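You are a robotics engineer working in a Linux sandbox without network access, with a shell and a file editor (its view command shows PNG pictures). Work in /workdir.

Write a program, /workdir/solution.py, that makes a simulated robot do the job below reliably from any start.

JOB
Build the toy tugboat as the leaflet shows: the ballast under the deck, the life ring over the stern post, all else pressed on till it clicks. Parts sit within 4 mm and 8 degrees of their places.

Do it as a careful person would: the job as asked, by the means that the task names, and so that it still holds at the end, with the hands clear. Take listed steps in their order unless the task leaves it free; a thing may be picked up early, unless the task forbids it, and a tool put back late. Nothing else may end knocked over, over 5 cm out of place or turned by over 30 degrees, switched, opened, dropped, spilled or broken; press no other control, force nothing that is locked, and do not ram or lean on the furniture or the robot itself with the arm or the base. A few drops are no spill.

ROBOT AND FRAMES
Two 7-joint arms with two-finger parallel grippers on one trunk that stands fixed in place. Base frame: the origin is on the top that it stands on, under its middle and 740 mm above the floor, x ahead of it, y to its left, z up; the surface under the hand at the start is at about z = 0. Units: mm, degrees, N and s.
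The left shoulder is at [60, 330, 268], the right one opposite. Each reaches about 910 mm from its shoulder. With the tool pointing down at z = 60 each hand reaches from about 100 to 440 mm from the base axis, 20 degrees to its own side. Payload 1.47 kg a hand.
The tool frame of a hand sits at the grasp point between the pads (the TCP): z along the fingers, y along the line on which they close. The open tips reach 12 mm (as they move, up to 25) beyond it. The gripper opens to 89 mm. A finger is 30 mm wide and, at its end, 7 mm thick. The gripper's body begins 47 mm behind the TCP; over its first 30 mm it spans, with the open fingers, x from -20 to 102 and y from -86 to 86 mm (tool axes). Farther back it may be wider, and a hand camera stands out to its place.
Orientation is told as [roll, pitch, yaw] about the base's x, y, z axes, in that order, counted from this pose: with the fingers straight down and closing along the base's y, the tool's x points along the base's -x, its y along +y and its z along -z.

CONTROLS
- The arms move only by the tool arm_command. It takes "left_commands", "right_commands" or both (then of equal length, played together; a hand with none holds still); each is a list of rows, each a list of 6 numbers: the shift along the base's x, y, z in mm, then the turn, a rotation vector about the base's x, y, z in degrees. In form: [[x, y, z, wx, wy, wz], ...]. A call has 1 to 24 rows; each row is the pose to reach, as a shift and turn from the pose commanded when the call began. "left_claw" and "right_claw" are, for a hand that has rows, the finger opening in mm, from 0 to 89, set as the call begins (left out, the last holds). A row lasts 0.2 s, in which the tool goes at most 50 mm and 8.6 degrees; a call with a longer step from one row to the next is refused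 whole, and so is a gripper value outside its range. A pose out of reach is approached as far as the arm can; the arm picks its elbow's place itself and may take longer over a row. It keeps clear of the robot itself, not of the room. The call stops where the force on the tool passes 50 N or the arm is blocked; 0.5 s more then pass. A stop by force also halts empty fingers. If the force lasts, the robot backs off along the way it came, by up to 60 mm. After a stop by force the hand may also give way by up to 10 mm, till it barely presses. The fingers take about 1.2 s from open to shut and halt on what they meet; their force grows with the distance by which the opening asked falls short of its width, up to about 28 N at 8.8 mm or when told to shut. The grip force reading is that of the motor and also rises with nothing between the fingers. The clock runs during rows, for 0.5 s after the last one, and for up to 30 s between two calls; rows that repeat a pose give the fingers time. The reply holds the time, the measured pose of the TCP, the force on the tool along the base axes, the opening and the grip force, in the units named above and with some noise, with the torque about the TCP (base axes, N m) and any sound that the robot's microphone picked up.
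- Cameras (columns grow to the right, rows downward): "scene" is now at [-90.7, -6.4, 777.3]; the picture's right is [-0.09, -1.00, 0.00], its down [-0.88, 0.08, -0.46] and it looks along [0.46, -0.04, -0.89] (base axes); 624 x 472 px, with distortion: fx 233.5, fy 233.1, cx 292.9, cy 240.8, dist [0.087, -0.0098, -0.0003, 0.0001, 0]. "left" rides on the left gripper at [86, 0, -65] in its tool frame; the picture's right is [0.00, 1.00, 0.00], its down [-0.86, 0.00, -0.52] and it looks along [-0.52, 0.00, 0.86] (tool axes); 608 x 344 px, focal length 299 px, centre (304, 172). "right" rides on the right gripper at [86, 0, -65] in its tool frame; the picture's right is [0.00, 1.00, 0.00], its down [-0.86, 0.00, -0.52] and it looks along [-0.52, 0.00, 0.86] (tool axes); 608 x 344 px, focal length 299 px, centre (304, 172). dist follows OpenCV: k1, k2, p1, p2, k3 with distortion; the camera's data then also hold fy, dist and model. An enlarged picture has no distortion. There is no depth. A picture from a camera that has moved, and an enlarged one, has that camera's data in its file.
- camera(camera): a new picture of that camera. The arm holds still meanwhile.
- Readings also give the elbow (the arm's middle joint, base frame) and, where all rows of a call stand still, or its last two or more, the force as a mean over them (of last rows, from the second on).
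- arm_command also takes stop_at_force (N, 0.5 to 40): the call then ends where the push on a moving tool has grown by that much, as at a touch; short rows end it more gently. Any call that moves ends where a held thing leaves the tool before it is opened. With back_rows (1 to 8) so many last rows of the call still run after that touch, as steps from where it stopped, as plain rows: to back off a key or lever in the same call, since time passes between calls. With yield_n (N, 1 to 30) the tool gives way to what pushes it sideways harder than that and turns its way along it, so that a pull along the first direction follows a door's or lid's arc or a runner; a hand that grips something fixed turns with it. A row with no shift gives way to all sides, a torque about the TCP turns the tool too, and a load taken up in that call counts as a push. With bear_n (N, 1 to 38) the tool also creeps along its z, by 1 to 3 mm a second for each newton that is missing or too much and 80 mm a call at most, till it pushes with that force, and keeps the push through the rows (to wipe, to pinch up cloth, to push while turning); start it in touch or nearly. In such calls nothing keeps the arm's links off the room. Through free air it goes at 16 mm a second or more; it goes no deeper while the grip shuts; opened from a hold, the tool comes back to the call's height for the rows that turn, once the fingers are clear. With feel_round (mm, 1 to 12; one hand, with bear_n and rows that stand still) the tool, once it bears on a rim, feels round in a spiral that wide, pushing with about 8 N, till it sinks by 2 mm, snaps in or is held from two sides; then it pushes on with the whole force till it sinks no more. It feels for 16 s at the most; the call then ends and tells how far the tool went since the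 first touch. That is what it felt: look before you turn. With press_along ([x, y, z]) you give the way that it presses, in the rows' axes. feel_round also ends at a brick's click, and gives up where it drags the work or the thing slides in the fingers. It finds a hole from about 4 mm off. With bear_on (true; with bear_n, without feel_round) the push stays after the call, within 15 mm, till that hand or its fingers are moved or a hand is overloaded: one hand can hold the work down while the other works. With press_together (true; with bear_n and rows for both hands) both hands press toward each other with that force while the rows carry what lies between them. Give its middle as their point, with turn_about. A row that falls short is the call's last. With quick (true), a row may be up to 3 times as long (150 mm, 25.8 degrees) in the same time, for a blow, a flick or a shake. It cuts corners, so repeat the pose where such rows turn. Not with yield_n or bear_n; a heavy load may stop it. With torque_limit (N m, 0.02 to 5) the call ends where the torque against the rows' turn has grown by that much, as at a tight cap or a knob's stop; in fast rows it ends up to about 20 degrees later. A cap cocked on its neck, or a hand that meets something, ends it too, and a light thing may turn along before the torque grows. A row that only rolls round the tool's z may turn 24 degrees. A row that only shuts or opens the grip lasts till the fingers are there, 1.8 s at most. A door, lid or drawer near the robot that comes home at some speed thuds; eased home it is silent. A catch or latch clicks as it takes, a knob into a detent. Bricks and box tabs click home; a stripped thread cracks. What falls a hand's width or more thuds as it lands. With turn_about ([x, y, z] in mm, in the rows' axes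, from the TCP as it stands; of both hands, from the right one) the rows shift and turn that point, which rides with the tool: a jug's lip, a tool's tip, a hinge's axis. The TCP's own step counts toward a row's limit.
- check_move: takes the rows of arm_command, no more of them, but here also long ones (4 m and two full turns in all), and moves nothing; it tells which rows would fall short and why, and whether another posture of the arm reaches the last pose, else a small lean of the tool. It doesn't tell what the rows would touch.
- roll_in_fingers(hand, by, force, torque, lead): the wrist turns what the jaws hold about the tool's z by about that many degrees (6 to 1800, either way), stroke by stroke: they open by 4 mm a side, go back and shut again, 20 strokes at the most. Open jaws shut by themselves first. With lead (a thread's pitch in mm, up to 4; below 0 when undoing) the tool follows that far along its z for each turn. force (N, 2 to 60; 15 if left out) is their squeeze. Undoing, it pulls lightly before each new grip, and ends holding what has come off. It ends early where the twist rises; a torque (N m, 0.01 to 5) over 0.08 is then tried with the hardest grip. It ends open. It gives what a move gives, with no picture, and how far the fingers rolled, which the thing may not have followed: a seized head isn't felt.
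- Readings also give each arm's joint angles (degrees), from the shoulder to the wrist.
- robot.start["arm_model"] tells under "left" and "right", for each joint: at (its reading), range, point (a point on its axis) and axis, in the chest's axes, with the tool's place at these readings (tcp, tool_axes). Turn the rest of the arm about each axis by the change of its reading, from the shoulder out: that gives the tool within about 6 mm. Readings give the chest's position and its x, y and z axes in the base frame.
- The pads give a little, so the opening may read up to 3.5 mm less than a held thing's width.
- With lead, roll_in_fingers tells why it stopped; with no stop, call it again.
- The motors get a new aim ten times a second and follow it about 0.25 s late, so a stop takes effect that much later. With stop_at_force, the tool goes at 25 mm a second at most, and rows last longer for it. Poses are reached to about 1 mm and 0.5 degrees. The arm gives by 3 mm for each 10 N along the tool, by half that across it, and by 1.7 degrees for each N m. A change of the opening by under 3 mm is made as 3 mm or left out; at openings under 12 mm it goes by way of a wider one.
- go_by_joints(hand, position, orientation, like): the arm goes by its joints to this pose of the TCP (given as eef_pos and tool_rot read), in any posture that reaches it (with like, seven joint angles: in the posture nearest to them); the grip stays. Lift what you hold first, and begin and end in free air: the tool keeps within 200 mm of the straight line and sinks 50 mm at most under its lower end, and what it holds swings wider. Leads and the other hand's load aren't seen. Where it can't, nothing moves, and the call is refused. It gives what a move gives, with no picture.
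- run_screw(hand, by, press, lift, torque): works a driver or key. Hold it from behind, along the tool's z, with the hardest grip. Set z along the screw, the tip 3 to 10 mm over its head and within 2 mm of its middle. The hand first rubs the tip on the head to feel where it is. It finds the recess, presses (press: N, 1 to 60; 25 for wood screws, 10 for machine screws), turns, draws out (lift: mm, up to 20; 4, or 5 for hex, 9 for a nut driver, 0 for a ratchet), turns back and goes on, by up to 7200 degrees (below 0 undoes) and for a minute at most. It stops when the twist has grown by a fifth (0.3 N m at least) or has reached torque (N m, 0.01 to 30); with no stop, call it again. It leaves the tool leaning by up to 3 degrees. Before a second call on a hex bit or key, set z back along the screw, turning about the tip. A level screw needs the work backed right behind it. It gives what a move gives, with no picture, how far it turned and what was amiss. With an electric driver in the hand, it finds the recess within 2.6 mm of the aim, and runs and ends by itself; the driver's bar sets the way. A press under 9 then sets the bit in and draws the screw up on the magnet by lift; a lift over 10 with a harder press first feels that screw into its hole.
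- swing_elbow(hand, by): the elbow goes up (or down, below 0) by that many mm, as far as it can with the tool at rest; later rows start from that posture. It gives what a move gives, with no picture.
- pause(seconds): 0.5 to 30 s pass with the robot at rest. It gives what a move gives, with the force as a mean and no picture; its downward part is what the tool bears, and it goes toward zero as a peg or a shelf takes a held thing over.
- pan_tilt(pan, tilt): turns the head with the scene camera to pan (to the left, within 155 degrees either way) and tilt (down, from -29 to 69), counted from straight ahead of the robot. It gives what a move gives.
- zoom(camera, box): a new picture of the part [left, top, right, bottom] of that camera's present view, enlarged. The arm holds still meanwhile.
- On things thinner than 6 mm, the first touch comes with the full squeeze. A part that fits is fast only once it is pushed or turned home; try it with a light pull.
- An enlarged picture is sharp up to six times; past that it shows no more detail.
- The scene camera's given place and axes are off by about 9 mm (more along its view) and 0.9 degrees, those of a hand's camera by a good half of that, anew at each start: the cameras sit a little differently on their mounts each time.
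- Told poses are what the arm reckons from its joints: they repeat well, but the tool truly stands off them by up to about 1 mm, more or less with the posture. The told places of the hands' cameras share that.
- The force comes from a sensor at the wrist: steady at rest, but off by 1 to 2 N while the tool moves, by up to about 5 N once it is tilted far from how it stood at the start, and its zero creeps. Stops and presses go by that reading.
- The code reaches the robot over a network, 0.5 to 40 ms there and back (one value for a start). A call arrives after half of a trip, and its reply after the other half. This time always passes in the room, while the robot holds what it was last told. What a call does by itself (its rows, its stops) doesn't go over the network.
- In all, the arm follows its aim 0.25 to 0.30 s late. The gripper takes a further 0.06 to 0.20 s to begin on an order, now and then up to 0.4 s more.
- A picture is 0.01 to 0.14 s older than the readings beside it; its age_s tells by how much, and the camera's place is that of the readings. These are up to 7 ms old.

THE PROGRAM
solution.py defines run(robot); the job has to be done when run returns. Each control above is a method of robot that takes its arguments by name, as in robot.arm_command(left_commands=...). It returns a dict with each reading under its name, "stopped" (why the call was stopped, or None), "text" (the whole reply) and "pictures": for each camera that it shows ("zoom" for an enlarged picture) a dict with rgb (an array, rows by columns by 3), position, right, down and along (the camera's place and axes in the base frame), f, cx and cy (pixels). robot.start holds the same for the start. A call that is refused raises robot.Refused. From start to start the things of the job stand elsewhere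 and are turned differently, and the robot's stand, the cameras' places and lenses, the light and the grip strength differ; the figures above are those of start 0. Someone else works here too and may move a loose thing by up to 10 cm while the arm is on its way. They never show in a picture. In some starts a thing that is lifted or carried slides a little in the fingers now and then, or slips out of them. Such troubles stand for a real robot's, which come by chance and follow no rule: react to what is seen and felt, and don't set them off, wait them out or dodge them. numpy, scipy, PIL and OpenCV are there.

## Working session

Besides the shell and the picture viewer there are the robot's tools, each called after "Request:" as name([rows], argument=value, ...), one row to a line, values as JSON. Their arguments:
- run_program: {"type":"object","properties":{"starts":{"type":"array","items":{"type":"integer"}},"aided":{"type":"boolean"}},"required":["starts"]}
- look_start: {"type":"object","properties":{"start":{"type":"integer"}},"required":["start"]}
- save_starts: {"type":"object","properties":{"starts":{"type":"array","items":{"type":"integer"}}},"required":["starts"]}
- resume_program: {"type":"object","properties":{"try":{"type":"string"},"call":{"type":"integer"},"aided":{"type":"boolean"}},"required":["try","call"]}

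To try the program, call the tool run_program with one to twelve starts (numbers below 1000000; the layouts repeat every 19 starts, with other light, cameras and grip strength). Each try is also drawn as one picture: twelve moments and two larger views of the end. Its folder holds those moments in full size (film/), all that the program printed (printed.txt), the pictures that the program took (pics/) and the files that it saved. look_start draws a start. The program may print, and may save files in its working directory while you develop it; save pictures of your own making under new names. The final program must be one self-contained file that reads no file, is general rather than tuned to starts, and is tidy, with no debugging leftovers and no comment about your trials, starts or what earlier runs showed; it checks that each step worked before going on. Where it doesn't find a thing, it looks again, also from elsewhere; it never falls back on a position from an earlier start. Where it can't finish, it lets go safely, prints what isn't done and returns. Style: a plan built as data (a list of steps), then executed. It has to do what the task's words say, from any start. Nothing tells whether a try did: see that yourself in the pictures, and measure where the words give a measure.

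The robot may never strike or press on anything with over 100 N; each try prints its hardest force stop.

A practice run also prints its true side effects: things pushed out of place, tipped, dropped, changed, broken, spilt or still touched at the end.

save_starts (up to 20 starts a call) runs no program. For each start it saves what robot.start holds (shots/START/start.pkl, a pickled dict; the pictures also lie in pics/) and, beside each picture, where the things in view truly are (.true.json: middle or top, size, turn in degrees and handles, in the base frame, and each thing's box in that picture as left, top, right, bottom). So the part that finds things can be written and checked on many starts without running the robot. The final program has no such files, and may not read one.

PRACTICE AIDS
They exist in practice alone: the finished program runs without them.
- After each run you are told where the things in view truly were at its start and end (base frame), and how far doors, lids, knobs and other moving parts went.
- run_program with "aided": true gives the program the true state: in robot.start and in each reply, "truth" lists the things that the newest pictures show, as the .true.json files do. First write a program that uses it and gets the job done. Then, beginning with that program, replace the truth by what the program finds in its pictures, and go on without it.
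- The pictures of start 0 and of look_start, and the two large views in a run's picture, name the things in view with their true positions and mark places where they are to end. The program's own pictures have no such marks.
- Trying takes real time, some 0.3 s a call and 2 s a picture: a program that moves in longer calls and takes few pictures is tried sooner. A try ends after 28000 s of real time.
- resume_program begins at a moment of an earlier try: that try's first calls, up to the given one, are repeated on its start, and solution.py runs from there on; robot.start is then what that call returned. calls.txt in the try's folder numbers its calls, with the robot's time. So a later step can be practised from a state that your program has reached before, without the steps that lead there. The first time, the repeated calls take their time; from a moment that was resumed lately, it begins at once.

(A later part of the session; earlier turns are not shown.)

```bash
cd /workdir && cat src/30_vision.py src/34_colours.py src/36_relief.py src/38_arm.py
```

```text
# ---------------------------------------------------------------- measuring in pictures

DOWN = np.diag([-1.0, 1.0, -1.0, 1.0])
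CAMERA_MOUNT = np.array([[0, -0.856, -0.517, 86.2], [1, 0, 0, 0], [0, -0.517, 0.856, -64.0], [0, 0, 0, 1]])
FINGER_WIDTH = 30.0
FIXED = 1e-4    # the spread of a measure that a fit may not change


def finger_reach(gap):
    """How far the finger tips reach beyond the TCP; the fingers swing on links of 55 mm."""
    return np.sqrt(55.0 ** 2 - (gap / 2 - 9.0) ** 2) - 30.0


def finger_shapes(gap):
    """Both fingers in the tool's frame, a little larger than they are but for their pads."""
    tip = finger_reach(gap)
    return [Solid([(oblong(FINGER_WIDTH + 3, thick, 0.3, 0, side * (gap / 2 + 0.8 + thick / 2)), tip - back)
                   for thick, back in ((42, 75), (9, -1.5))]) for side in (-1, 1)]


class View:
    """A hand camera's picture. The hand's `mount` corrects the place that the robot tells."""

    def __init__(self, picture, hand):
        self.hand, self.gap = hand, hand.gap
        self.rgb = picture["rgb"]
        self.lab = cv2.cvtColor(self.rgb.astype(np.float32) / 255, cv2.COLOR_RGB2Lab)
        self.f, self.centre = picture["f"], np.array([picture["cx"], picture["cy"]]) - 0.5
        self.told = np.eye(4)
        self.told[:3, :3] = Rotation.from_matrix(
            np.c_[picture["right"], picture["down"], picture["along"]]).as_matrix()
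        self.told[:3, 3] = picture["position"]
        self.tool = self.told @ inverse(CAMERA_MOUNT)

    @property
    def pose(self):
        return self.told @ self.hand.mount

    @property
    def fingers(self):
        return finger_shapes(self.gap), self.tool

    def project(self, points):
        local = carry(inverse(self.pose), points)
        return local[..., :2] / np.maximum(local[..., 2:], 1.0) * self.f + self.centre

    def rays(self, pixels):
        flat = (np.asarray(pixels, float) - self.centre) / self.f
        return np.concatenate([flat, np.ones_like(flat[..., :1])], -1)

    def point_at(self, pixel, height):
        eye, ray = self.pose[:3, 3], self.pose[:3, :3] @ self.rays(pixel)
        return eye + ray * (height - eye[2]) / min(ray[2], -0.05)

    def inside(self, pixels, border=0):
        return ((pixels >= border) & (pixels <= np.array(self.rgb.shape[1::-1]) - 1 - border)).all(-1)

    def scale(self, pose):
        """Pixels to the millimetre at a thing."""
        return self.f / max(carry(inverse(self.pose), pose[:3, 3])[2], 60.0)

    def hidden(self, points, things, margin=0.3):
        hidden = np.zeros(len(points), bool)
        for shape, pose in things:
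            back = inverse(pose)
            eye, local = carry(back, self.pose[:3, 3]), carry(back, points)
            covered = np.any([body.hides(eye, local, margin) for body in solids(shape)], 0)
            for body in shape:
                if isinstance(body, Rim) and body.floor is not None:
                    covered &= ~body.shows(eye, local)
            hidden |= covered
        return hidden

    def outline(self, shape, pose, others=(), step=1.5):
        """Points on a thing's visible edges, in its own frame, with their pixels and the edges' normals."""
        eye = carry(inverse(pose), self.pose[:3, 3])
        lines = np.vstack([body.lines(eye) for body in shape])
        ends = np.cumsum(np.linalg.norm(lines[:, 1] - lines[:, 0], axis=1))
        marks = np.arange(step / 2, ends[-1], step)
        index = np.searchsorted(ends, marks)
        along = unit(lines[index, 1] - lines[index, 0])
        points = lines[index, 1] - along * (ends[index] - marks)[:, None]
        placed = carry(pose, points)
        pixels = self.project(placed)
        normals = unit(self.project(carry(pose, points + 0.1 * along)) - pixels)[:, ::-1] * [1, -1]
        keep = (self.inside(pixels, 4) & ~self.hidden(placed, [(shape, pose)], -0.25)
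                & ~self.hidden(placed, [self.fingers, *others]))
        return points[keep], pixels[keep], normals[keep]

    def edges(self, pixels, normals, reach):
        """How far along each normal the likeliest edge lies, and how clear it is (0: none)."""
        steps = np.arange(-reach - 4, reach + 4.01, 0.5)
        profile = 0
        for side in (-1.5, 0, 1.5):
            grid = (pixels + side * normals[:, ::-1] * [1, -1])[:, None] + steps[:, None] * normals[:, None]
            profile = profile + cv2.remap(self.lab, grid.astype(np.float32), None, cv2.INTER_CUBIC,
                                          borderMode=cv2.BORDER_REPLICATE) / 3
        slope = 2 * np.linalg.norm(gaussian_filter1d(profile, 1.8, axis=1, order=1), axis=2)
        peaks = ((slope >= np.roll(slope, 1, 1)) & (slope > np.roll(slope, -1, 1))
                 & (np.abs(steps) <= reach) & (slope > 0.9))
        merit = peaks * np.sqrt(slope) * np.exp(-0.5 * (steps / (0.6 * reach)) ** 2)
        rows, best = np.arange(len(pixels)), np.clip(merit.argmax(1), 1, len(steps) - 2)
        before, at, after = (slope[rows, best + k] for k in (-1, 0, 1))
        offsets = steps[best] + 0.25 * (before - after) / np.minimum(before - 2 * at + after, -1e-6)
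        clear = (merit.max(1) > 0) * np.minimum(at / 5, 1)
        return np.where(clear > 0, offsets, 0), clear

    def match(self, shape, pose, others, reach):
        """Model points with the planes of sight (camera axes) in which the picture shows their edges."""
        points, pixels, normals = self.outline(shape, pose, others)
        if not len(points):
            return points, points, np.zeros(0)
        offsets, weights = self.edges(pixels, normals, max(1.5, reach * self.scale(pose)))
        found = pixels + offsets[:, None] * normals
        return points, unit(np.cross(self.rays(found), self.rays(found + normals[:, ::-1] * [1, -1]))), weights

    def align(self, shape, pose, others, reach):
        """The shift of up to `reach` mm, in pixels, that lays the most of an outline on edges, and its score."""
        _, pixels, normals = self.outline(shape, pose, others, step=2.0)
        if len(pixels) < 10:
            return np.zeros(2), 0.0
        shrink = min(1.0, 1.4 / self.scale(pose))
        small = cv2.GaussianBlur(cv2.resize(self.lab, None, fx=shrink, fy=shrink, interpolation=cv2.INTER_AREA),
                                 (0, 0), 0.8) * np.float32([0.6, 1, 1])
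        span = int(reach * self.scale(pose) * shrink) + 1
        slopes = [np.pad(np.gradient(small, axis=axis), ((span, span + 1), (span, span + 1), (0, 0)))
                  for axis in (1, 0)]
        score = np.zeros((2 * span + 1, 2 * span + 1))
        for (u, v), (nu, nv) in zip(np.round((pixels + 0.5) * shrink - 0.5).astype(int), normals):
            gu, gv = (slope[v:v + 2 * span + 1, u:u + 2 * span + 1] for slope in slopes)
            across = np.linalg.norm(gu * nu + gv * nv, axis=2) - np.linalg.norm(gu * nv - gv * nu, axis=2)
            score += np.tanh(across / 3)
        v, u = np.unravel_index(score.argmax(), score.shape)
        return (np.array([u, v]) - span) / shrink, score.max() / len(pixels)

    def slide(self, pose, shift, normal=(0, 0, 1)):
        """The pose moved within a plane so that it shifts by so many pixels."""
        eye = self.pose[:3, 3]
        ray = self.pose[:3, :3] @ self.rays(self.project(pose[:3, 3]) + shift)
        return shifted(pose, eye + ray * ((pose[:3, 3] - eye) @ normal) / (ray @ normal) - pose[:3, 3])


def motion_rows(planes, points, basis):
    """How the distances of points from planes grow as the points shift and turn in a basis."""
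    axes = basis[:3, :3]
    return np.c_[planes @ axes, np.cross(points - basis[:3, 3], planes) @ axes * np.pi / 180]


def fit(views, shape, pose, spread, others=(), basis=None, prior=None, reaches=(2.5, 1.5, 1.0, 0.6), mount=None):
    """Fits a thing's edges to pictures. Gives its pose and the share of its outline that lies on edges.

    `spread` tells how far it may be off `prior` along and about the axes of `basis`; with `mount`, the
    same for the camera on its hand, which is then corrected as well."""
    prior = pose if prior is None else prior
    basis = prior if basis is None else basis
    hand = views[0].hand
    stiffness = 1 / np.r_[spread, mount if mount is not None else np.full(6, FIXED)] ** 2
    share = 0.0
    for reach in np.maximum(reaches, 1.0 / max(view.scale(pose) for view in views)):
        matches = [view.match(shape, pose, others, reach) for view in views]
        if sum(len(points) for points, _, _ in matches) < 12:
            return pose, 0.0
        for _ in range(4):
            moved = pose @ inverse(prior) @ basis
            rows, errors = [], []
            for view, (points, planes, _) in zip(views, matches):
                camera, placed = view.pose, carry(pose, points)
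                planes = planes @ camera[:3, :3].T
                rows.append(np.c_[motion_rows(planes, placed, moved), -motion_rows(planes, placed, camera)])
                errors.append(((placed - camera[:3, 3]) * planes).sum(1))
            rows, errors = np.vstack(rows), np.concatenate(errors)
            clear = np.concatenate([weights for _, _, weights in matches])
            weights = clear / (1 + (3 * errors / reach) ** 2) / 0.3 ** 2
            off = inverse(basis) @ moved
            strain = np.r_[off[:3, 3], turn_of(off), np.zeros(6)]
            if mount is not None:
                strain[6:] = np.r_[hand.mount[:3, 3], turn_of(hand.mount)]
            step = -np.linalg.solve(rows.T * weights @ rows + np.diag(stiffness),
                                    rows.T * weights @ errors + stiffness * strain)
            pose = moved @ frame(step[:3], step[3:6]) @ inverse(moved) @ pose
            if mount is not None:
                hand.mount = hand.mount @ frame(step[6:9], step[9:])
        share = np.mean((clear > 0) & (np.abs(errors) < 0.8 * reach))
    return pose, share


def best_of(fits):
    return max(fits, key=lambda found: found[1])


def measure(view, thing, pose, others, reach=8.0):
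    """A thing's pose when it has slid or turned a little on what it rests on, and the share that fits."""
    pose = view.slide(pose, view.align(thing.shape, pose, others, reach)[0])
    middle = frame(carry(pose, thing.middle))
    spins = lean_of(pose) > 1 or len(thing.same_at) < 3
    return fit([view], thing.shape, pose, [5, 5, FIXED, FIXED, FIXED, 5 if spins else FIXED], others,
               middle, reaches=(4, 2.5, 1.5, 1.0, 0.6))


def measure_widely(view, thing, pose, others, reach=20.0, span=15):
    """The same for a thing that may be farther off, and turned by up to `span`."""
    found = measure(view, thing, pose, others)
    if found[1] > 0.8:
        return found
    middle = frame(carry(pose, thing.middle))
    return best_of([found, *(measure(view, thing, middle @ level(0, 0, 0, yaw) @ inverse(middle) @ pose, others, reach)
                             for yaw in range(-span, span + 1, 5))])


def measure_slip(view, thing, pose, others):
    """A held part's pose and the share that fits. It may have slid down, or moved any way between the pads."""
    def best_fit(guesses, spread, axes):
        guesses = sorted(guesses, key=lambda guess: -view.align(thing.shape, guess, others, 0.5)[1])
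        return best_of(fit([view], thing.shape, guess, spread, others, shifted(axes, carry(guess, thing.middle)))
                       for guess in (pose, *guesses[:3]))

    spin = 3 if thing is BALLAST else FIXED
    slid = best_fit([raised(pose, slip) for slip in range(-14, 15)], [FIXED, FIXED, 2, FIXED, FIXED, spin], np.eye(4))
    if slid[1] > 0.88:
        return slid
    axes = frame(turn=turn_of(view.tool))
    pads = shifted(axes, view.tool[:3, 3] + (finger_reach(view.gap) - 8) * axes[:3, 2])
    moved = best_fit([pads @ frame((x, 0, z), (0, pivot, 0)) @ inverse(pads) @ pose
                      for x, z, pivot in grid((-3, 0, 3), range(-9, 10, 3), (-16, -8, 0, 8, 16))],
                     [1, 0.1, 2, FIXED, 4, spin], axes)
    return moved if moved[1] > slid[1] + 0.08 else slid


def gaze(view, pose, others):
    """The yaw at which the sailor's two dark eyes look, or None if the picture doesn't show both."""
    radius, height = EYES_AT
    eye = view.pose[:3, 3] - pose[:3, 3]
    yaws = np.degrees(np.arctan2(eye[1], eye[0])) + np.arange(-70, 71)
    band = grid(np.radians(yaws), height + np.arange(-1.5, 1.1, 0.25))
    points = pose[:3, 3] + np.c_[radius * np.cos(band[:, 0]), radius * np.sin(band[:, 0]), band[:, 1]]
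    light = cv2.remap(view.lab[..., 0], view.project(points).astype(np.float32)[None], None, cv2.INTER_LINEAR)
    light = gaussian_filter1d(light.reshape(len(yaws), -1), 2, axis=0)
    dark = (1 - light / (median_filter(light, (41, 1), mode="reflect") + 1)).max(1)
    dark[view.hidden(points, [view.fingers, *others]).reshape(len(yaws), -1).any(1)] = 0
    both = np.minimum(dark[:-EYES_APART], dark[EYES_APART:])
    if both.max() < 0.3:
        return None
    side = 1 if both.argmax() < len(both) / 2 else -1
    nearer = np.abs(yaws - yaws[both.argmax() + EYES_APART * (side > 0)]) <= 14
    return np.average(yaws, weights=nearer * (dark > 0.6 * dark[nearer].max())) - side * EYES_APART / 2

# ---------------------------------------------------------------- telling things by their colour

# A tone is log(red / green), log(blue / green) and log(brightness), counted from the table's wood nearby.
TONES = {
    "wood": (0, 0, 0), "mint": (-0.32, 0.12, 0), "pale": (-0.12, 0.2, 0),
    "red": (1.0, 0.2, -0.5), "orange": (0.38, -0.52, -0.3), "yellow": (-0.03, -0.65, -0.1),
    "green": (-0.7, -0.2, -0.35), "blue": (-0.62, 0.57, -0.1), "navy": (-0.45, 0.71, -1.0),
    "white": (-0.16, 0.29, 0.4), "grey": (-0.2, 0.34, -0.35), "black": (-0.26, 0.22, -1.1),
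}


def colour_masks(view):
    """For each tone, the pixels of a whole picture that come nearest to it."""
    red, green, blue = np.moveaxis(np.log(cv2.GaussianBlur(view.rgb.astype(np.float32), (0, 0), 0.8) + 4), -1, 0)
    tones = np.dstack([red - green, blue - green, (red + green + blue) / 3])
    wood = np.float32([0.18, -0.32])
    for width in (0.06, 0.04, 0.03):
        likeness = np.exp(-0.5 * (((tones[..., :2] - wood) / width) ** 2).sum(2)) + 1e-12
        wood = np.clip((likeness[..., None] * tones[..., :2]).sum((0, 1)) / likeness.sum(), (0.1, -0.45), (0.3, -0.24))
    tones[..., :2] -= wood
    lit = sum(np.exp(-0.5 * (((tones[..., :2] - TONES[name][:2]) / 0.05) ** 2).sum(2)) for name in ("wood", "mint"))
    lit = (lit + 1e-4).astype(np.float32)
    tones[..., 2] -= cv2.GaussianBlur(lit * tones[..., 2], (0, 0), 20) / cv2.GaussianBlur(lit, (0, 0), 20)
    nearest = np.argmin([(((tones - tone) * [1, 1, 0.3]) ** 2).sum(2) for tone in TONES.values()], 0)
    return {name: nearest == k for k, name in enumerate(TONES)}


def morph(mask, operation, radius):
    size = 2 * max(1, round(radius)) + 1
    return cv2.morphologyEx(mask.astype(np.uint8), operation, cv2.getStructuringElement(cv2.MORPH_ELLIPSE, (size, size))) > 0


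def patches(mask, least):
    """The outlines of a mask's patches that cover at least so many pixels."""
    outlines, _ = cv2.findContours(mask.astype(np.uint8), cv2.RETR_EXTERNAL, cv2.CHAIN_APPROX_SIMPLE)
    return [outline for outline in map(cv2.convexHull, outlines) if cv2.contourArea(outline) >= least]


def centre_of(outline):
    moments = cv2.moments(outline)
    return np.array([moments["m10"], moments["m01"]]) / max(moments["m00"], 1e-6)


class Sight:
    """A whole picture sorted by colour. Its ground is the table with the trays and the hull."""

    def __init__(self, view):
        self.view, self.masks = view, colour_masks(view)
        ground = morph(self.masks["wood"] | self.masks["mint"] | self.masks["red"], cv2.MORPH_CLOSE, 2)
        _, labels, stats, _ = cv2.connectedComponentsWithStats(ground.astype(np.uint8))
        self.ground = ground & (stats[labels, cv2.CC_STAT_AREA] > ground.size / 10)
        self.scale = view.f / view.pose[2, 3]

    def filled(self, outlines):
        mask = np.zeros(self.ground.shape, np.uint8)
        for outline in outlines:
            cv2.fillConvexPoly(mask, outline, 1)
        return mask > 0

    def mask_of(self, thing):
        mask = np.any([self.masks[tone] for tone in thing.tones], 0)
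        if thing is DECK:
            trays = self.filled(patches(self.mask_of(TRAY), 6000 * self.scale ** 2))
            return morph(mask & trays, cv2.MORPH_OPEN, 6 * self.scale)
        if len(thing.tones) > 1:
            mask = morph(mask, cv2.MORPH_CLOSE, 7 * self.scale)
        return morph(mask, cv2.MORPH_OPEN, 1)

    def sightings(self, thing, floor):
        """Poses in which a thing would cover a patch of its colour on the ground, with scores; the best first."""
        view, mask, found = self.view, self.mask_of(thing), []
        for patch in patches(mask, 0.3 * np.prod(np.ptp(thing.points, axis=0)[1:]) * self.scale ** 2):
            inner = self.filled([patch])
            around = morph(inner, cv2.MORPH_DILATE, 2 + 7 * self.scale) & ~morph(inner, cv2.MORPH_DILATE, 2)
            trust = min(1.0, self.ground[around].mean() + 0.2) * min(1.0, mask[inner].mean() + thing.motley)
            if trust < 0.6:
                continue
            patch = cv2.convexHull((patch.reshape(-1, 1, 2) + circle(1, corners=8)).reshape(-1, 2).astype(np.float32))
            centre = centre_of(patch)
            place = view.point_at(centre, thing.height / 2)
            for lying in thing.lyings:
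                pose = shifted(lying, (*place[:2], floor(place)))
                cover = cv2.convexHull(view.project(carry(pose, thing.points)).astype(np.float32))
                shift = centre - centre_of(cover)
                common, _ = cv2.intersectConvexConvex(cover + shift.astype(np.float32), patch)
                overlap = common / (cv2.contourArea(cover) + cv2.contourArea(patch) - common)
                score = trust * overlap * (1.0 if lean_of(pose) < 1 else 0.9)
                if score > 0.5:
                    found.append((score, view.slide(pose, shift)))
        return sorted(found, key=lambda sighting: -sighting[0])

# ---------------------------------------------------------------- what stands in the way

TALLEST = 280.0    # the height taken for whatever no picture has shown to be free
MAP_CORNER, MAP_CELLS, CELL = np.array([-210.0, -840.0]), (760, 1120), 1.5


def carve(sights):
    """How high unknown things may stand: space is free where a camera saw through it to the ground."""
    step, levels = 8, np.arange(10.0, TALLEST, 20.0)
    axes = [corner + CELL * step * (np.arange(cells // step) + 0.5) for corner, cells in zip(MAP_CORNER, MAP_CELLS)]
    points = grid(*axes, levels)
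    taken = np.ones(len(points), bool)
    for sight in sights:
        clear = morph(sight.ground, cv2.MORPH_CLOSE, 28 * sight.scale)
        pixels = sight.view.project(points)
        seen = np.flatnonzero(sight.view.inside(pixels))
        columns, rows = pixels[seen].round().astype(int).T
        taken[seen[clear[rows, columns]]] = False
    heights = 20.0 * np.cumprod(taken.reshape(len(axes[0]), len(axes[1]), -1), axis=2).sum(2)
    return np.kron(heights, np.ones((step, step))).astype(np.float32)


class Relief:
    """Heights over the table: as they are, and spread sideways by 10 and by 30 mm."""

    def __init__(self, unknown, things):
        self.exact = unknown.copy()
        for thing, pose in things:
            for body in thing.shape:
                self.paint(body, carry(pose, body.points))
        self.spread = cv2.dilate(self.exact, cv2.getStructuringElement(cv2.MORPH_ELLIPSE, (15, 15)))
        self.wide = cv2.dilate(self.spread, cv2.getStructuringElement(cv2.MORPH_ELLIPSE, (27, 27)))

    def paint(self, body, points):
        cells = (points[:, :2] - MAP_CORNER) / CELL
        low = np.clip(cells.min(0).astype(int), 0, MAP_CELLS)
        high = np.clip(cells.max(0).astype(int) + 1, 0, MAP_CELLS)
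        window = self.exact[low[0]:high[0], low[1]:high[1]]
        planes = ConvexHull(cells).equations
        middles = grid(*(np.arange(a, b) + 0.5 for a, b in zip(low, high)))
        covered = (middles @ planes[:, :2].T + planes[:, 2] <= 0).all(1).reshape(window.shape)
        top = points[:, 2].max()
        if isinstance(body, Solid):
            window[covered] = np.maximum(window[covered], top)
        elif body.floor is not None:
            window[covered & (window <= top + 0.5)] = body.floor

    @staticmethod
    def under(heights, points):
        cells = np.clip(((points[..., :2] - MAP_CORNER) / CELL).astype(int), 0, np.array(MAP_CELLS) - 1)
        return heights[cells[..., 0], cells[..., 1]]

    def headroom(self, heights, points):
        """By how much each set of points stays above the heights."""
        return (points[..., 2] - self.under(heights, points)).min(-1)


# ---------------------------------------------------------------- what an arm can reach

OUTWARD = np.diag([1.0, -1.0, -1.0])


def wrap(angles):
    return (np.asarray(angles) + 180.0) % 360.0 - 180.0


class Arm:
    """An arm's joints. A stance is a pose of its tool told round its foot: radius, bearing and height of
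    the TCP, then twist (0: the camera outermost), tilt (above 0: the camera dips) and roll."""

    def __init__(self, start, side):
        model = start["arm_model"][side]
        chest, tool = frame(start["chest position"]), frame(model["tcp"])
        chest[:3, :3], tool[:3, :3] = np.transpose(start["chest axes"]), np.transpose(model["tool_axes"])
        self.at, self.limits = np.array(model["at"]), np.array(model["range"])
        self.points, self.axes = carry(chest, model["point"]), unit(np.array(model["axis"]) @ chest[:3, :3].T)
        self.tool, self.foot = chest @ tool, self.points[0] * [1, 1, 0]

    def poses(self, stances):
        radius, bearing, height, twist, tilt, roll = np.moveaxis(np.asarray(stances, float), -1, 0)
        poses = np.tile(np.eye(4), np.shape(radius) + (1, 1))
        angles = np.stack([bearing + twist, tilt, roll], -1)
        poses[..., :3, :3] = Rotation.from_euler("ZYX", angles, degrees=True).as_matrix() @ OUTWARD
        poses[..., :3, 3] = self.foot + np.stack(
            [radius * np.cos(np.radians(bearing)), radius * np.sin(np.radians(bearing)), height], -1)
        return poses

    def stances(self, poses):
        x, y, height = np.moveaxis(poses[..., :3, 3] - self.foot, -1, 0)
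        yaw, tilt, roll = Rotation.from_matrix(poses[..., :3, :3] @ OUTWARD).as_euler("ZYX", degrees=True).T
        bearing = np.degrees(np.arctan2(y, x))
        return np.stack([np.hypot(x, y), bearing, height, wrap(yaw - bearing), tilt, roll], -1)

    def forward(self, joints):
        """The tool's poses, and the joints' points and axes, for rows of joint angles."""
        link, points, axes = np.tile(np.eye(4), (len(joints), 1, 1)), [], []
        for angle, point, axis in zip((joints - self.at).T, self.points, self.axes):
            points.append(link[:, :3, :3] @ point + link[:, :3, 3])
            axes.append(link[:, :3, :3] @ axis)
            step = np.tile(np.eye(4), (len(joints), 1, 1))
            step[:, :3, :3] = Rotation.from_rotvec(np.outer(angle, axis), degrees=True).as_matrix()
            step[:, :3, 3] = point - step[:, :3, :3] @ point
            link = link @ step
        return link @ self.tool, np.stack(points, 1), np.stack(axes, 1)

    def forearm(self, joints):
        """Points along the middle of the arm, from the elbow to the flange."""
        points = self.forward(joints)[1]
        return np.concatenate([np.linspace(points[:, k], points[:, k + 1], 6, axis=1) for k in (3, 5)], 1)

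    def solve(self, poses):
        """Joint angles with the elbow up for tool poses, and by how much they fall short."""
        radius, bearing, _, twist, _, _ = self.stances(poses).T
        way, out = self.axes[0, 2], np.clip((radius - 200) / 500, 0, 1)
        joints = np.c_[way * bearing, 85 * out - 20, 0 * out, 175 - 125 * out, 0 * out, 5 + 60 * out, -way * twist]
        for _ in range(30):
            tools, points, axes = self.forward(joints)
            turns = Rotation.from_matrix(poses[:, :3, :3] @ tools[:, :3, :3].transpose(0, 2, 1)).as_rotvec()
            errors = np.c_[poses[:, :3, 3] - tools[:, :3, 3], 300 * turns]
            rates = np.concatenate([np.cross(axes, tools[:, None, :3, 3] - points), 300 * axes], 2)
            rates *= np.array([1, 1, 0.5, 1, 1, 1, 1])[:, None]
            steps = rates @ np.linalg.solve(rates.transpose(0, 2, 1) @ rates + 400 * np.eye(6), errors[..., None])
            steps = np.degrees(steps[..., 0]) * [1, 1, 0.5, 1, 1, 1, 1]
            steps /= np.maximum(np.abs(steps).max(1, keepdims=True) / 20, 1)
            joints = np.clip(joints + steps, *self.limits.T)
        return joints, np.linalg.norm(errors, axis=1)
```

```bash
cd /workdir && free -m; cat /sys/fs/cgroup/memory.max /sys/fs/cgroup/memory.peak /sys/fs/cgroup/memory.events 2>/dev/null; df -h . | tail -1; cat dev/hooks.py; for s in 65 72 73; do ls -la --time-style=full-iso runs/019_start$s/trace.txt runs/019_start$s/calls.txt runs/019_start$s/printed.txt; tail -3 runs/019_start$s/trace.txt; done; ls -la --time-style=full-iso runs/019_start57/trace.txt runs/019_start57/log.pkl
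```

```text
               total        used        free      shared  buff/cache   available
Mem:            3984         343        3317          13         554        3641
Swap:              0           0           0
/dev/vda        252G  3.7G   78G   5% /

# ---- development hooks
import time as _t, functools as _ft, traceback as _tb, sys as _sys
_J=[None]; _N=[0]; _T0=_t.time()
def _clock(): return _J[0].hands[0].readings['clock'] if _J[0] else 0
def say(*a):
    with open('trace.txt','a') as f: _print(f'[{_clock():6.1f} #{_N[0]}]',*a,file=f)
import builtins as _b
_print=_b.print
def print(*a):
    say('PRINT',*a)
    e=_sys.exc_info()[1]
    if e is not None and not isinstance(e,Setback): say('BUG',_tb.format_exc())
    if _J[0]: t=_J[0].table; LOG.append(dict(tag='state',n=_N[0],places={k.name:p for k,p in t.places.items()},trays=t.trays,mounted=[p.name for p in t.mounted],unknown=t.unknown[::8,::8].copy(),hints={k.name:p for k,p in _J[0].hints.items()}))
    if not str(a[0]).startswith('Setback'): _print(f'[{_clock():.0f} #{_N[0]}]',*a)
def _wrap(owner,name,after=None,before=None):
    f=owner[name] if isinstance(owner,dict) else getattr(owner,name)
    @_ft.wraps(f)
    def g(*a,**k):
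        if before: before(*a,**k)
        r=f(*a,**k)
        if after: after(r,*a,**k)
        return r
    if isinstance(owner,dict): owner[name]=g
    else: setattr(owner,name,g)
_wrap(Builder,'__init__',lambda r,s,robot:_J.__setitem__(0,s))
def _count(*a,**k): _N[0]+=1
def _called(r,h,control,**k):
    if control=='check_move':
        if 'every row is in reach' not in r['text']: say('    cannot',h.side,len(k[h.side+'_commands']),r['text'][:170].replace('\n',' '))
        return
    ex=[l for l in r['text'].split('\n') if l.startswith(('heard','stopped','the ')) and 'as much as was asked' not in l and control in('arm_command','pause','go_by_joints')]
    if 'bear_n' in k or (control=='arm_command' and h.force[2]>10) or ('stop_at_force' in k and (r['stopped'] or k['stop_at_force']==10)) or ex or r.get('stopped'):
        say('   ',h.side,{a:round(b) for a,b in k.items() if a in('bear_n','stop_at_force')},('stop' if 'stop_at_force' in k else r['stopped']) if r['stopped'] else '',h.pose[:3,3].round(1),'F',h.force,'gap',h.gap,[e[:150] for e in ex])
    if 'truth' in r:
        for t in r['truth']: TRUE[t['name']]=t
TRUE={}
_wrap(Hand,'call',_called,_count)
def _pic(view,things,tag,**kw):
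    overlay(view,[(t.shape,p) for t,p in things],f'{_N[0]:03d}_{tag}'.replace(' ','_'))
    keep(view,tag,n=_N[0],things=[(t.name,p) for t,p in things],mounted=[p.name for p in _J[0].table.mounted],**kw)
def _true(th):
    t=TRUE.get(NAMES[[k for k in THING if THING[k] is th][0]]); return (t['centre'],t['yaw'],t['tilt']) if t else ''
_M=[]
_wrap(globals(),'measure',lambda r,view,thing,*a,**k:_M.append((view,thing,*r)))
_wrap(globals(),'measure_slip',lambda r,view,thing,pose,o:(say('  slip',thing.name,show6(inverse(pose)@r[0]),round(r[1],2)),_pic(view,[(thing,r[0])],'slip '+thing.name,before=pose)))
_wrap(globals(),'gaze',lambda r,view,pose,o:(say('  gaze',r,_true(SAILOR)),_pic(view,[(SAILOR,pose)],'gaze')))
_F=[]
_wrap(globals(),'fit',lambda r,views,*a,**k:_F.append((views,*r)))
def _report(name,text):
    f=getattr(Builder,name)
    @_ft.wraps(f)
    def g(self,*a,**k):
        m=len(_M); _F.clear()
        try: return f(self,*a,**k)
        finally:
            try: text(_M[m:],self,*a,**k)
            except Exception as e: say('hook',name,repr(e))
    setattr(Builder,name,g)
def _located(M,j,hand,thing):
    M=[m for m in M if m[1] is thing]; v,_,p,q=max(M,key=lambda m:m[3]); say('  locate',thing.name,show(p),round(q,2),_true(thing)); _pic(v,[(thing,p)],'locate '+thing.name)
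_report('locate',_located)
def _tracked(M,j,hand,view=None):
    v,b,p,q=max([m for m in M if m[0] is M[-1][0]],key=lambda m:m[3]); say('  hull',show(p)[[0,1,3]],[round(float(m[3]),2) for m in M][:3],_true(HULL)); _pic(v,[(b,p)],'hull')
_report('track_boat',_tracked)
def _seat(M,j,hand,part):
    v,t,p,q=M[-1]; say('  seat',t.name,show6(inverse(j.table.seat(part))@p),round(q,2),_true(part)); _pic(v,[(t,p)],'seat '+part.name)
_report('check_seat',_seat)
def _cal(M,j,side):
    V,p,q=_F[-1]; say('calibrate',side,show(p),round(q,2),show6(V[0].hand.mount),_true(HULL))
    for v in V: keep(v,'cal')
_report('calibrate',_cal)
def _fetched(M,j,part,m):
    M=[m for m in M if m[1] is part]
    if M: v,_,p,q=M[-1]; say('  held' if j.load else '  not held',part.name,show(p)[[0,1,3]],[round(float(m[3]),2) for m in M[-2:]],'gap',v.gap); _pic(v,[(part,p)],'held '+part.name)
_report('fetch',_fetched)
def _insp(M,j):
    say('inspect',[(m[1].name,round(float(m[3]),2),round(float(distance(m[2],j.table.seat(m[1]))),1)) for m in M if m[1] in PARTS])
_report('inspect',_insp)
_wrap(Builder,'choose_grasp',lambda r,j,part,m:say('==',part.name,r[0].side,r[0].arm.stances(j.table.places[part]@r[1].tool).round(),'w',r[1].width,'top',r[2][:,2,3].max().round()))
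_wrap(Builder,'insert',before=lambda j,on:say('  insert',j.load.part.name,j.load.hand.arm.stances(j.load.tool_for(j.table.places[HULL]@on)).round(),j.load.hand.joints.round()))
_wrap(Builder,'offset',lambda r,j,on:say('  offset',j.load.part.name,np.r_[r[:2]@j.load.hand.pose[:2,:2],r[2]].round(1)))
_wrap(Builder,'go',lambda r,j,h,*a,**k:say('      at',h.side,h.arm.stances(h.pose).round(),h.joints.round()))
_wrap(Builder,'put_down',before=lambda j,goal:say('  put down',show(goal)))
_wrap(Builder,'press_from_above',before=lambda j,h,p:say('  top press',p.name))
_wrap(Hand,'go_by_joints',lambda r,h,g:say('  unwound',h.side,_P['j'],h.joints.round()),lambda h,g:_P.update(j=h.joints.round()))
_wrap(Hand,'lift_elbow',lambda r,h:_P['n']<_N[0] and say('  elbow',h.side,_P['j'],h.joints.round(),round(distance(h.pose,_P['p']),1),round(_clock()-_P['t'],1)),lambda h:_P.update(j=h.joints.round(),n=_N[0],p=h.pose,t=_clock()))
_wrap(Table,'add_to_boat',lambda r,t,p:say('MOUNTED',p.name))
_wrap(Table,'notice',lambda r,t,*a,**k:_noticed(t),lambda t,*a,**k:_P.update(old=dict(t.places)))
_P={}
def _noticed(t):
    new=[(k.name,show(p).round()) for k,p in t.places.items() if _P['old'].get(k) is not p]
    if new: say('  notice',*[f'{n}{p}' for n,p in new])
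_wrap(Sight,'__init__',lambda r,s,v:keep(v,'sight',n=_N[0]))
PLAN=[(getattr(Builder,a.__name__),*r) for a,*r in PLAN]
_run=run
def run(robot):
    try: _run(robot)
    except Exception: print(_tb.format_exc())
    finally:
        say('end, real',round(_t.time()-_T0)); 
        for e in LOG:
            if 'rgb' in e: e['rgb']=cv2.imencode('.png',e['rgb'])[1]
        dump()
-rw-r--r-- 1 agent agent     0 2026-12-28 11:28:57.901605104 +0000 runs/019_start65/printed.txt
-rw-r--r-- 1 agent agent 20456 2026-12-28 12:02:52.901155426 +0000 runs/019_start65/trace.txt
[ 467.5 #342] MOUNTED funnel top
[ 467.5 #344] == wheelhouse right [279.  -3.  37. -87.   0.   0.] w 34 top 175.0
[ 475.0 #346]       at right [278.  -2.  96. -88.   0.  -0.] [-12. -25.  11. 165.   7.  40.  82.]
-rw-r--r-- 1 agent agent     0 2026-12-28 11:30:42.063626440 +0000 runs/019_start72/printed.txt
-rw-r--r-- 1 agent agent 19893 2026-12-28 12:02:50.761155522 +0000 runs/019_start72/trace.txt
[ 465.8 #359] MOUNTED roof
[ 465.8 #361] == lamp left [575. -71.  32.  -4.   0.   0.] w 16 top 169.0
[ 472.6 #363]       at left [574. -71.  92.  -4.   0.   0.] [ 43.  33.  32. 101. -22.  53.  10.]
-rw-r--r-- 1 agent agent  7348 1970-01-01 00:00:00.000000000 +0000 runs/019_start73/calls.txt
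-rw-r--r-- 1 agent agent     0 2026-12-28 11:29:50.769244441 +0000 runs/019_start73/printed.txt
-rw-r--r-- 1 agent agent 17937 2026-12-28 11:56:25.521172823 +0000 runs/019_start73/trace.txt
[ 430.5 #337] MOUNTED funnel top
[ 430.5 #339] == wheelhouse left [561. -66.  37. -24.   0.   0.] w 34 top 174.0
[ 434.7 #341]       at left [561. -66.  96. -24.   0.   0.] [ 28.  34.  44. 104. -28.  54.  -5.]
-rw-r--r-- 1 agent agent 33520267 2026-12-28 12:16:29.305118762 +0000 runs/019_start57/log.pkl
-rw-r--r-- 1 agent agent    23369 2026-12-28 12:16:27.702637910 +0000 runs/019_start57/trace.txtls: cannot access 'runs/019_start65/calls.txt': No such file or directory
ls: cannot access 'runs/019_start72/calls.txt': No such file or directory
```

```bash
cd /workdir && cat dev/dbg.py | head -60; cat dev/tr.sh; echo; grep -n "" runs/019_start75/trace.txt | sed -n '/MOUNTED roof/,$p' | cut -c1-220 | head -60
```

```text
import pickle as _pk
np.set_printoptions(precision=2,suppress=True,linewidth=200)
LOG=[]
def show(T): return np.r_[T[:3,3],yaw_of(T),lean_of(T)].round(2)
def show6(T): return np.r_[T[:3,3],turn_of(T)].round(2)
def overlay(view,things,name,others=()):
    im=np.ascontiguousarray(view.rgb[:,:,::-1])
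    for k,(shape,pose) in enumerate(things):
        try: _,px,_=view.outline(shape,pose,[t for j,t in enumerate(things) if j!=k]+list(others),2.)
        except Exception: continue
        for u in px: cv2.circle(im,tuple(np.round(u*16).astype(int).tolist()),10,[(255,255,0),(255,0,255),(0,255,0)][k%3],-1,cv2.LINE_AA,4)
    if name: cv2.imwrite(name+'.jpg',im)
    return im
def keep(view,tag,**kw):
    LOG.append(dict(tag=tag,side=view.hand.side,gap=view.gap,rgb=view.rgb,f=view.f,centre=view.centre,told=view.told,mount=view.hand.mount.copy(),**kw))
def dump(): _pk.dump(LOG,open('log.pkl','wb'))
NAMES={'hull':'tugboat hull','ballast':'ballast block','deck':'tugboat deck','funnel':'tugboat funnel','cabin':'tugboat cabin','sailor':'toy sailor','ring':'life ring','funnel top':'funnel top','wheelhouse':'wheelhouse','roof':'wheelhouse roof','lamp':'roof lamp'}
THING={'hull':HULL,'ballast':BALLAST,'deck':DECK,'funnel':FUNNEL,'cabin':CABIN,'sailor':SAILOR,'ring':RING,'funnel top':FUNNEL_TOP,'wheelhouse':WHEELHOUSE,'roof':ROOF,'lamp':LAMP}
#!/bin/sh
# tr.sh run from to : compact trace
awk -v a=${2:-0} -v b=${3:-9999} '{s=$0; sub(/^[^#]*#/,"",s); n=s+0; if(n>=a&&n<=b) print}' /workdir/runs/$1/trace.txt | sed -e "s/{'stop_at_force': \([0-9]*\)}/saf\1/; s/{'bear_n': \([0-9]*\.[0-9]\)[0-9]*/bear \1/; s/ \[\]$//; s/  */ /g; s/\[ /[/g; s/\.0\([],]\)/\1/g; s/\. / /g; s/ \]/]/g; s/ hand would fall short//" | cut -c1-${W:-210}

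237:[ 486.5 #373] MOUNTED roof
238:[ 486.5 #375] == lamp right [206. -26.  34.  -4.   7.   0.] w 16 top 170.0
239:[ 491.4 #377]       at right [205. -26.  93.  -4.   7.  -0.] [-10. -40. -21. 172. -16.  54.  15.]
240:[ 491.4 #379]   locate lamp [ 247.74 -419.71   24.2    -1.43  180.  ] 0.93 ([245.0, -418.0, 15.0], -85.0, 0)
241:[ 491.4 #379]   not held lamp [ 245.44 -429.59  -84.66] [0.53, 0.4] gap 23.7
242:[ 491.4 #379] PRINT Setback: the lamp needs another grasp.
243:[ 491.4 #379] PRINT Setback: no hand can take the lamp where it lies.
244:[ 496.4 #382]       at right [205. -26. 262.   0. -15.  -0.] [-10. -77.  -9. 164. -12.  79.  14.]
245:[ 498.3 #384]   notice lamp[ 244. -420.    4.    0.    0.]
246:[ 498.3 #386] == lamp right [206. -26.  34.  -4.   7.   0.] w 16 top 261.0
247:[ 503.4 #388]       at right [206. -26.  94.  -4.   7.   0.] [-10. -40. -21. 172. -15.  54.  15.]
248:[ 503.4 #390]   locate lamp [ 247.75 -419.82   24.2     1.79  180.  ] 0.91 ([245.0, -418.0, 15.0], -85.0, 0)
249:[ 503.4 #390]   not held lamp [ 244.9  -429.8   -90.24] [0.53, 0.38] gap 24.4
250:[ 503.4 #390] PRINT Setback: the lamp needs another grasp.
251:[ 503.4 #390] PRINT Setback: no hand can take the lamp where it lies.
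252:[ 509.1 #393]       at right [205. -26. 262.  -0. -15.  -0.] [ -9. -78. -10. 164. -13.  79.  14.]
253:[ 540.8 #395]   notice lamp[ 245. -420.    4.    0.    0.]
254:[ 540.8 #397] == lamp right [206. -26.  34.  -4.   7.   0.] w 16 top 262.0
255:[ 546.3 #399]       at right [206. -26.  94.  -4.   7.   0.] [-10. -40. -20. 172. -15.  54.  14.]
256:[ 546.3 #401]   locate lamp [ 247.53 -420.01   24.2    -2.3   180.  ] 0.95 ([245.0, -418.0, 15.0], -85.0, 0)
257:[ 546.3 #401]   not held lamp [ 245.13 -429.95  -74.11] [0.55, 0.36] gap 23.7
258:[ 546.3 #401] PRINT Setback: the lamp needs another grasp.
259:[ 546.3 #401] PRINT Setback: no hand can take the lamp where it lies.
260:[ 551.2 #404]       at right [205. -26. 262.  -0. -15.  -0.] [-10. -77.  -9. 164. -13.  79.  14.]
261:[ 553.1 #406]   notice lamp[ 244. -420.    4.    0.    0.]
262:[ 553.1 #408] == lamp right [206. -26.  34.  -4.   7.   0.] w 16 top 261.0
263:[ 557.9 #410]       at right [206. -26.  94.  -4.   7.  -0.] [-10. -40. -20. 172. -15.  54.  15.]
264:[ 557.9 #412]   locate lamp [ 247.91 -419.85   24.2    -2.55  180.  ] 0.91 ([245.0, -418.0, 15.0], -85.0, 0)
265:[ 557.9 #412]   not held lamp [ 245.79 -429.77   76.69] [0.66, 0.4] gap 24.4
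266:[ 557.9 #412] PRINT Setback: the lamp needs another grasp.
267:[ 557.9 #412] PRINT Setback: no hand can take the lamp where it lies.
268:[ 562.6 #415]       at right [205. -26. 262.   0. -15.  -0.] [ -9. -78. -10. 164. -13.  79.  14.]
269:[ 564.4 #417]   notice lamp[ 244. -420.    4.    0.    0.]
270:[ 564.4 #419] == lamp right [206. -26.  34.  -4.   7.   0.] w 16 top 262.0
271:[ 569.1 #421]       at right [206. -26.  94.  -4.   7.   0.] [ -9. -40. -21. 172. -16.  54.  16.]
272:[ 569.1 #423]   locate lamp [ 247.63 -419.85   24.2    -2.15  180.  ] 0.93 ([245.0, -418.0, 15.0], -85.0, 0)
273:[ 569.1 #423]   not held lamp [ 245.43 -429.77  -89.48] [0.93, 0.4] gap 24.1
274:[ 569.1 #423] PRINT Setback: the lamp needs another grasp.
275:[ 569.1 #423] PRINT Setback: no hand can take the lamp where it lies.
276:[ 573.9 #426]       at right [204. -26. 261.   0. -15.  -0.] [ -9. -78. -10. 164. -13.  79.  14.]
277:[ 575.8 #428]   notice lamp[ 245. -420.    4.    0.    0.]
278:[ 575.8 #430] == lamp right [206. -26.  34.  -4.   7.   0.] w 16 top 261.0
279:[ 580.4 #432]       at right [206. -26.  94.  -4.   7.   0.] [ -9. -40. -21. 172. -15.  54.  15.]
280:[ 580.4 #434]   locate lamp [ 247.72 -419.76   24.2    -2.43  180.  ] 0.9 ([245.0, -418.0, 15.0], -85.0, 0)
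281:[ 591.4 #440]   held lamp [ 246.01 -418.95    0.  ] [0.93, 0.93] gap 15.9
282:[ 596.8 #443]       at right [293.  46. 165.  -0.   7.  -0.] [ 38. -25.   8. 151.   4.  61.  -3.]
283:[ 596.8 #443]   insert lamp [294.  47. 135.  -1.   7.  -0.] [ 38. -25.   8. 151.   4.  61.  -3.]
284:[ 596.8 #444]   slip lamp [-0.   -0.   -0.03 -0.    0.    0.  ] 0.99
285:[ 596.8 #445]   hull [ 247.7  -118.34    1.05] [0.94] ([248.0, -118.0, 33.0], 1.0, 0)
286:[ 601.0 #448]   slip lamp [-0.   -0.   -0.05  0.    0.    0.  ] 0.96
287:[ 601.0 #448]   hull [ 247.55 -118.29    1.09] [0.94] ([248.0, -118.0, 33.0], 1.0, 0)
288:[ 601.0 #448]   offset lamp [ 0.3  0.3 17.8]
289:[ 606.5 #450]     right {'stop_at_force': 3} stop [ 260.7 -116.3  136.9] F [0.1 0.1 0.4] gap 15.9 []
290:[ 606.5 #451]   slip lamp [-0.    0.    0.04  0.    0.    0.  ] 0.97
291:[ 606.5 #451]   hull [ 247.33 -118.16    1.15] [0.88] ([248.0, -118.0, 33.0], 1.0, 0)
292:[ 606.5 #451]   offset lamp [ 0.5 -0.3  1.7]
293:[ 609.0 #452]     right {'bear_n': 18}  [ 261.5 -116.4  136.4] F [-1.8 -1.  16. ] gap 15.9 []
294:[ 610.5 #453]     right {'bear_n': 24}  [ 261.5 -116.1  135.4] F [-1.3 -2.6 22. ] gap 15.9 []
295:[ 612.0 #454]     right {'bear_n': 29}  [ 261.4 -115.8  132.5] F [-2.4 -1.1 28.7] gap 15.9 []
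296:[ 613.5 #455]     right {'bear_n': 2}  [ 259.8 -117.5  132.8] F [-0.1  0.   2.7] gap 15.9 []
```

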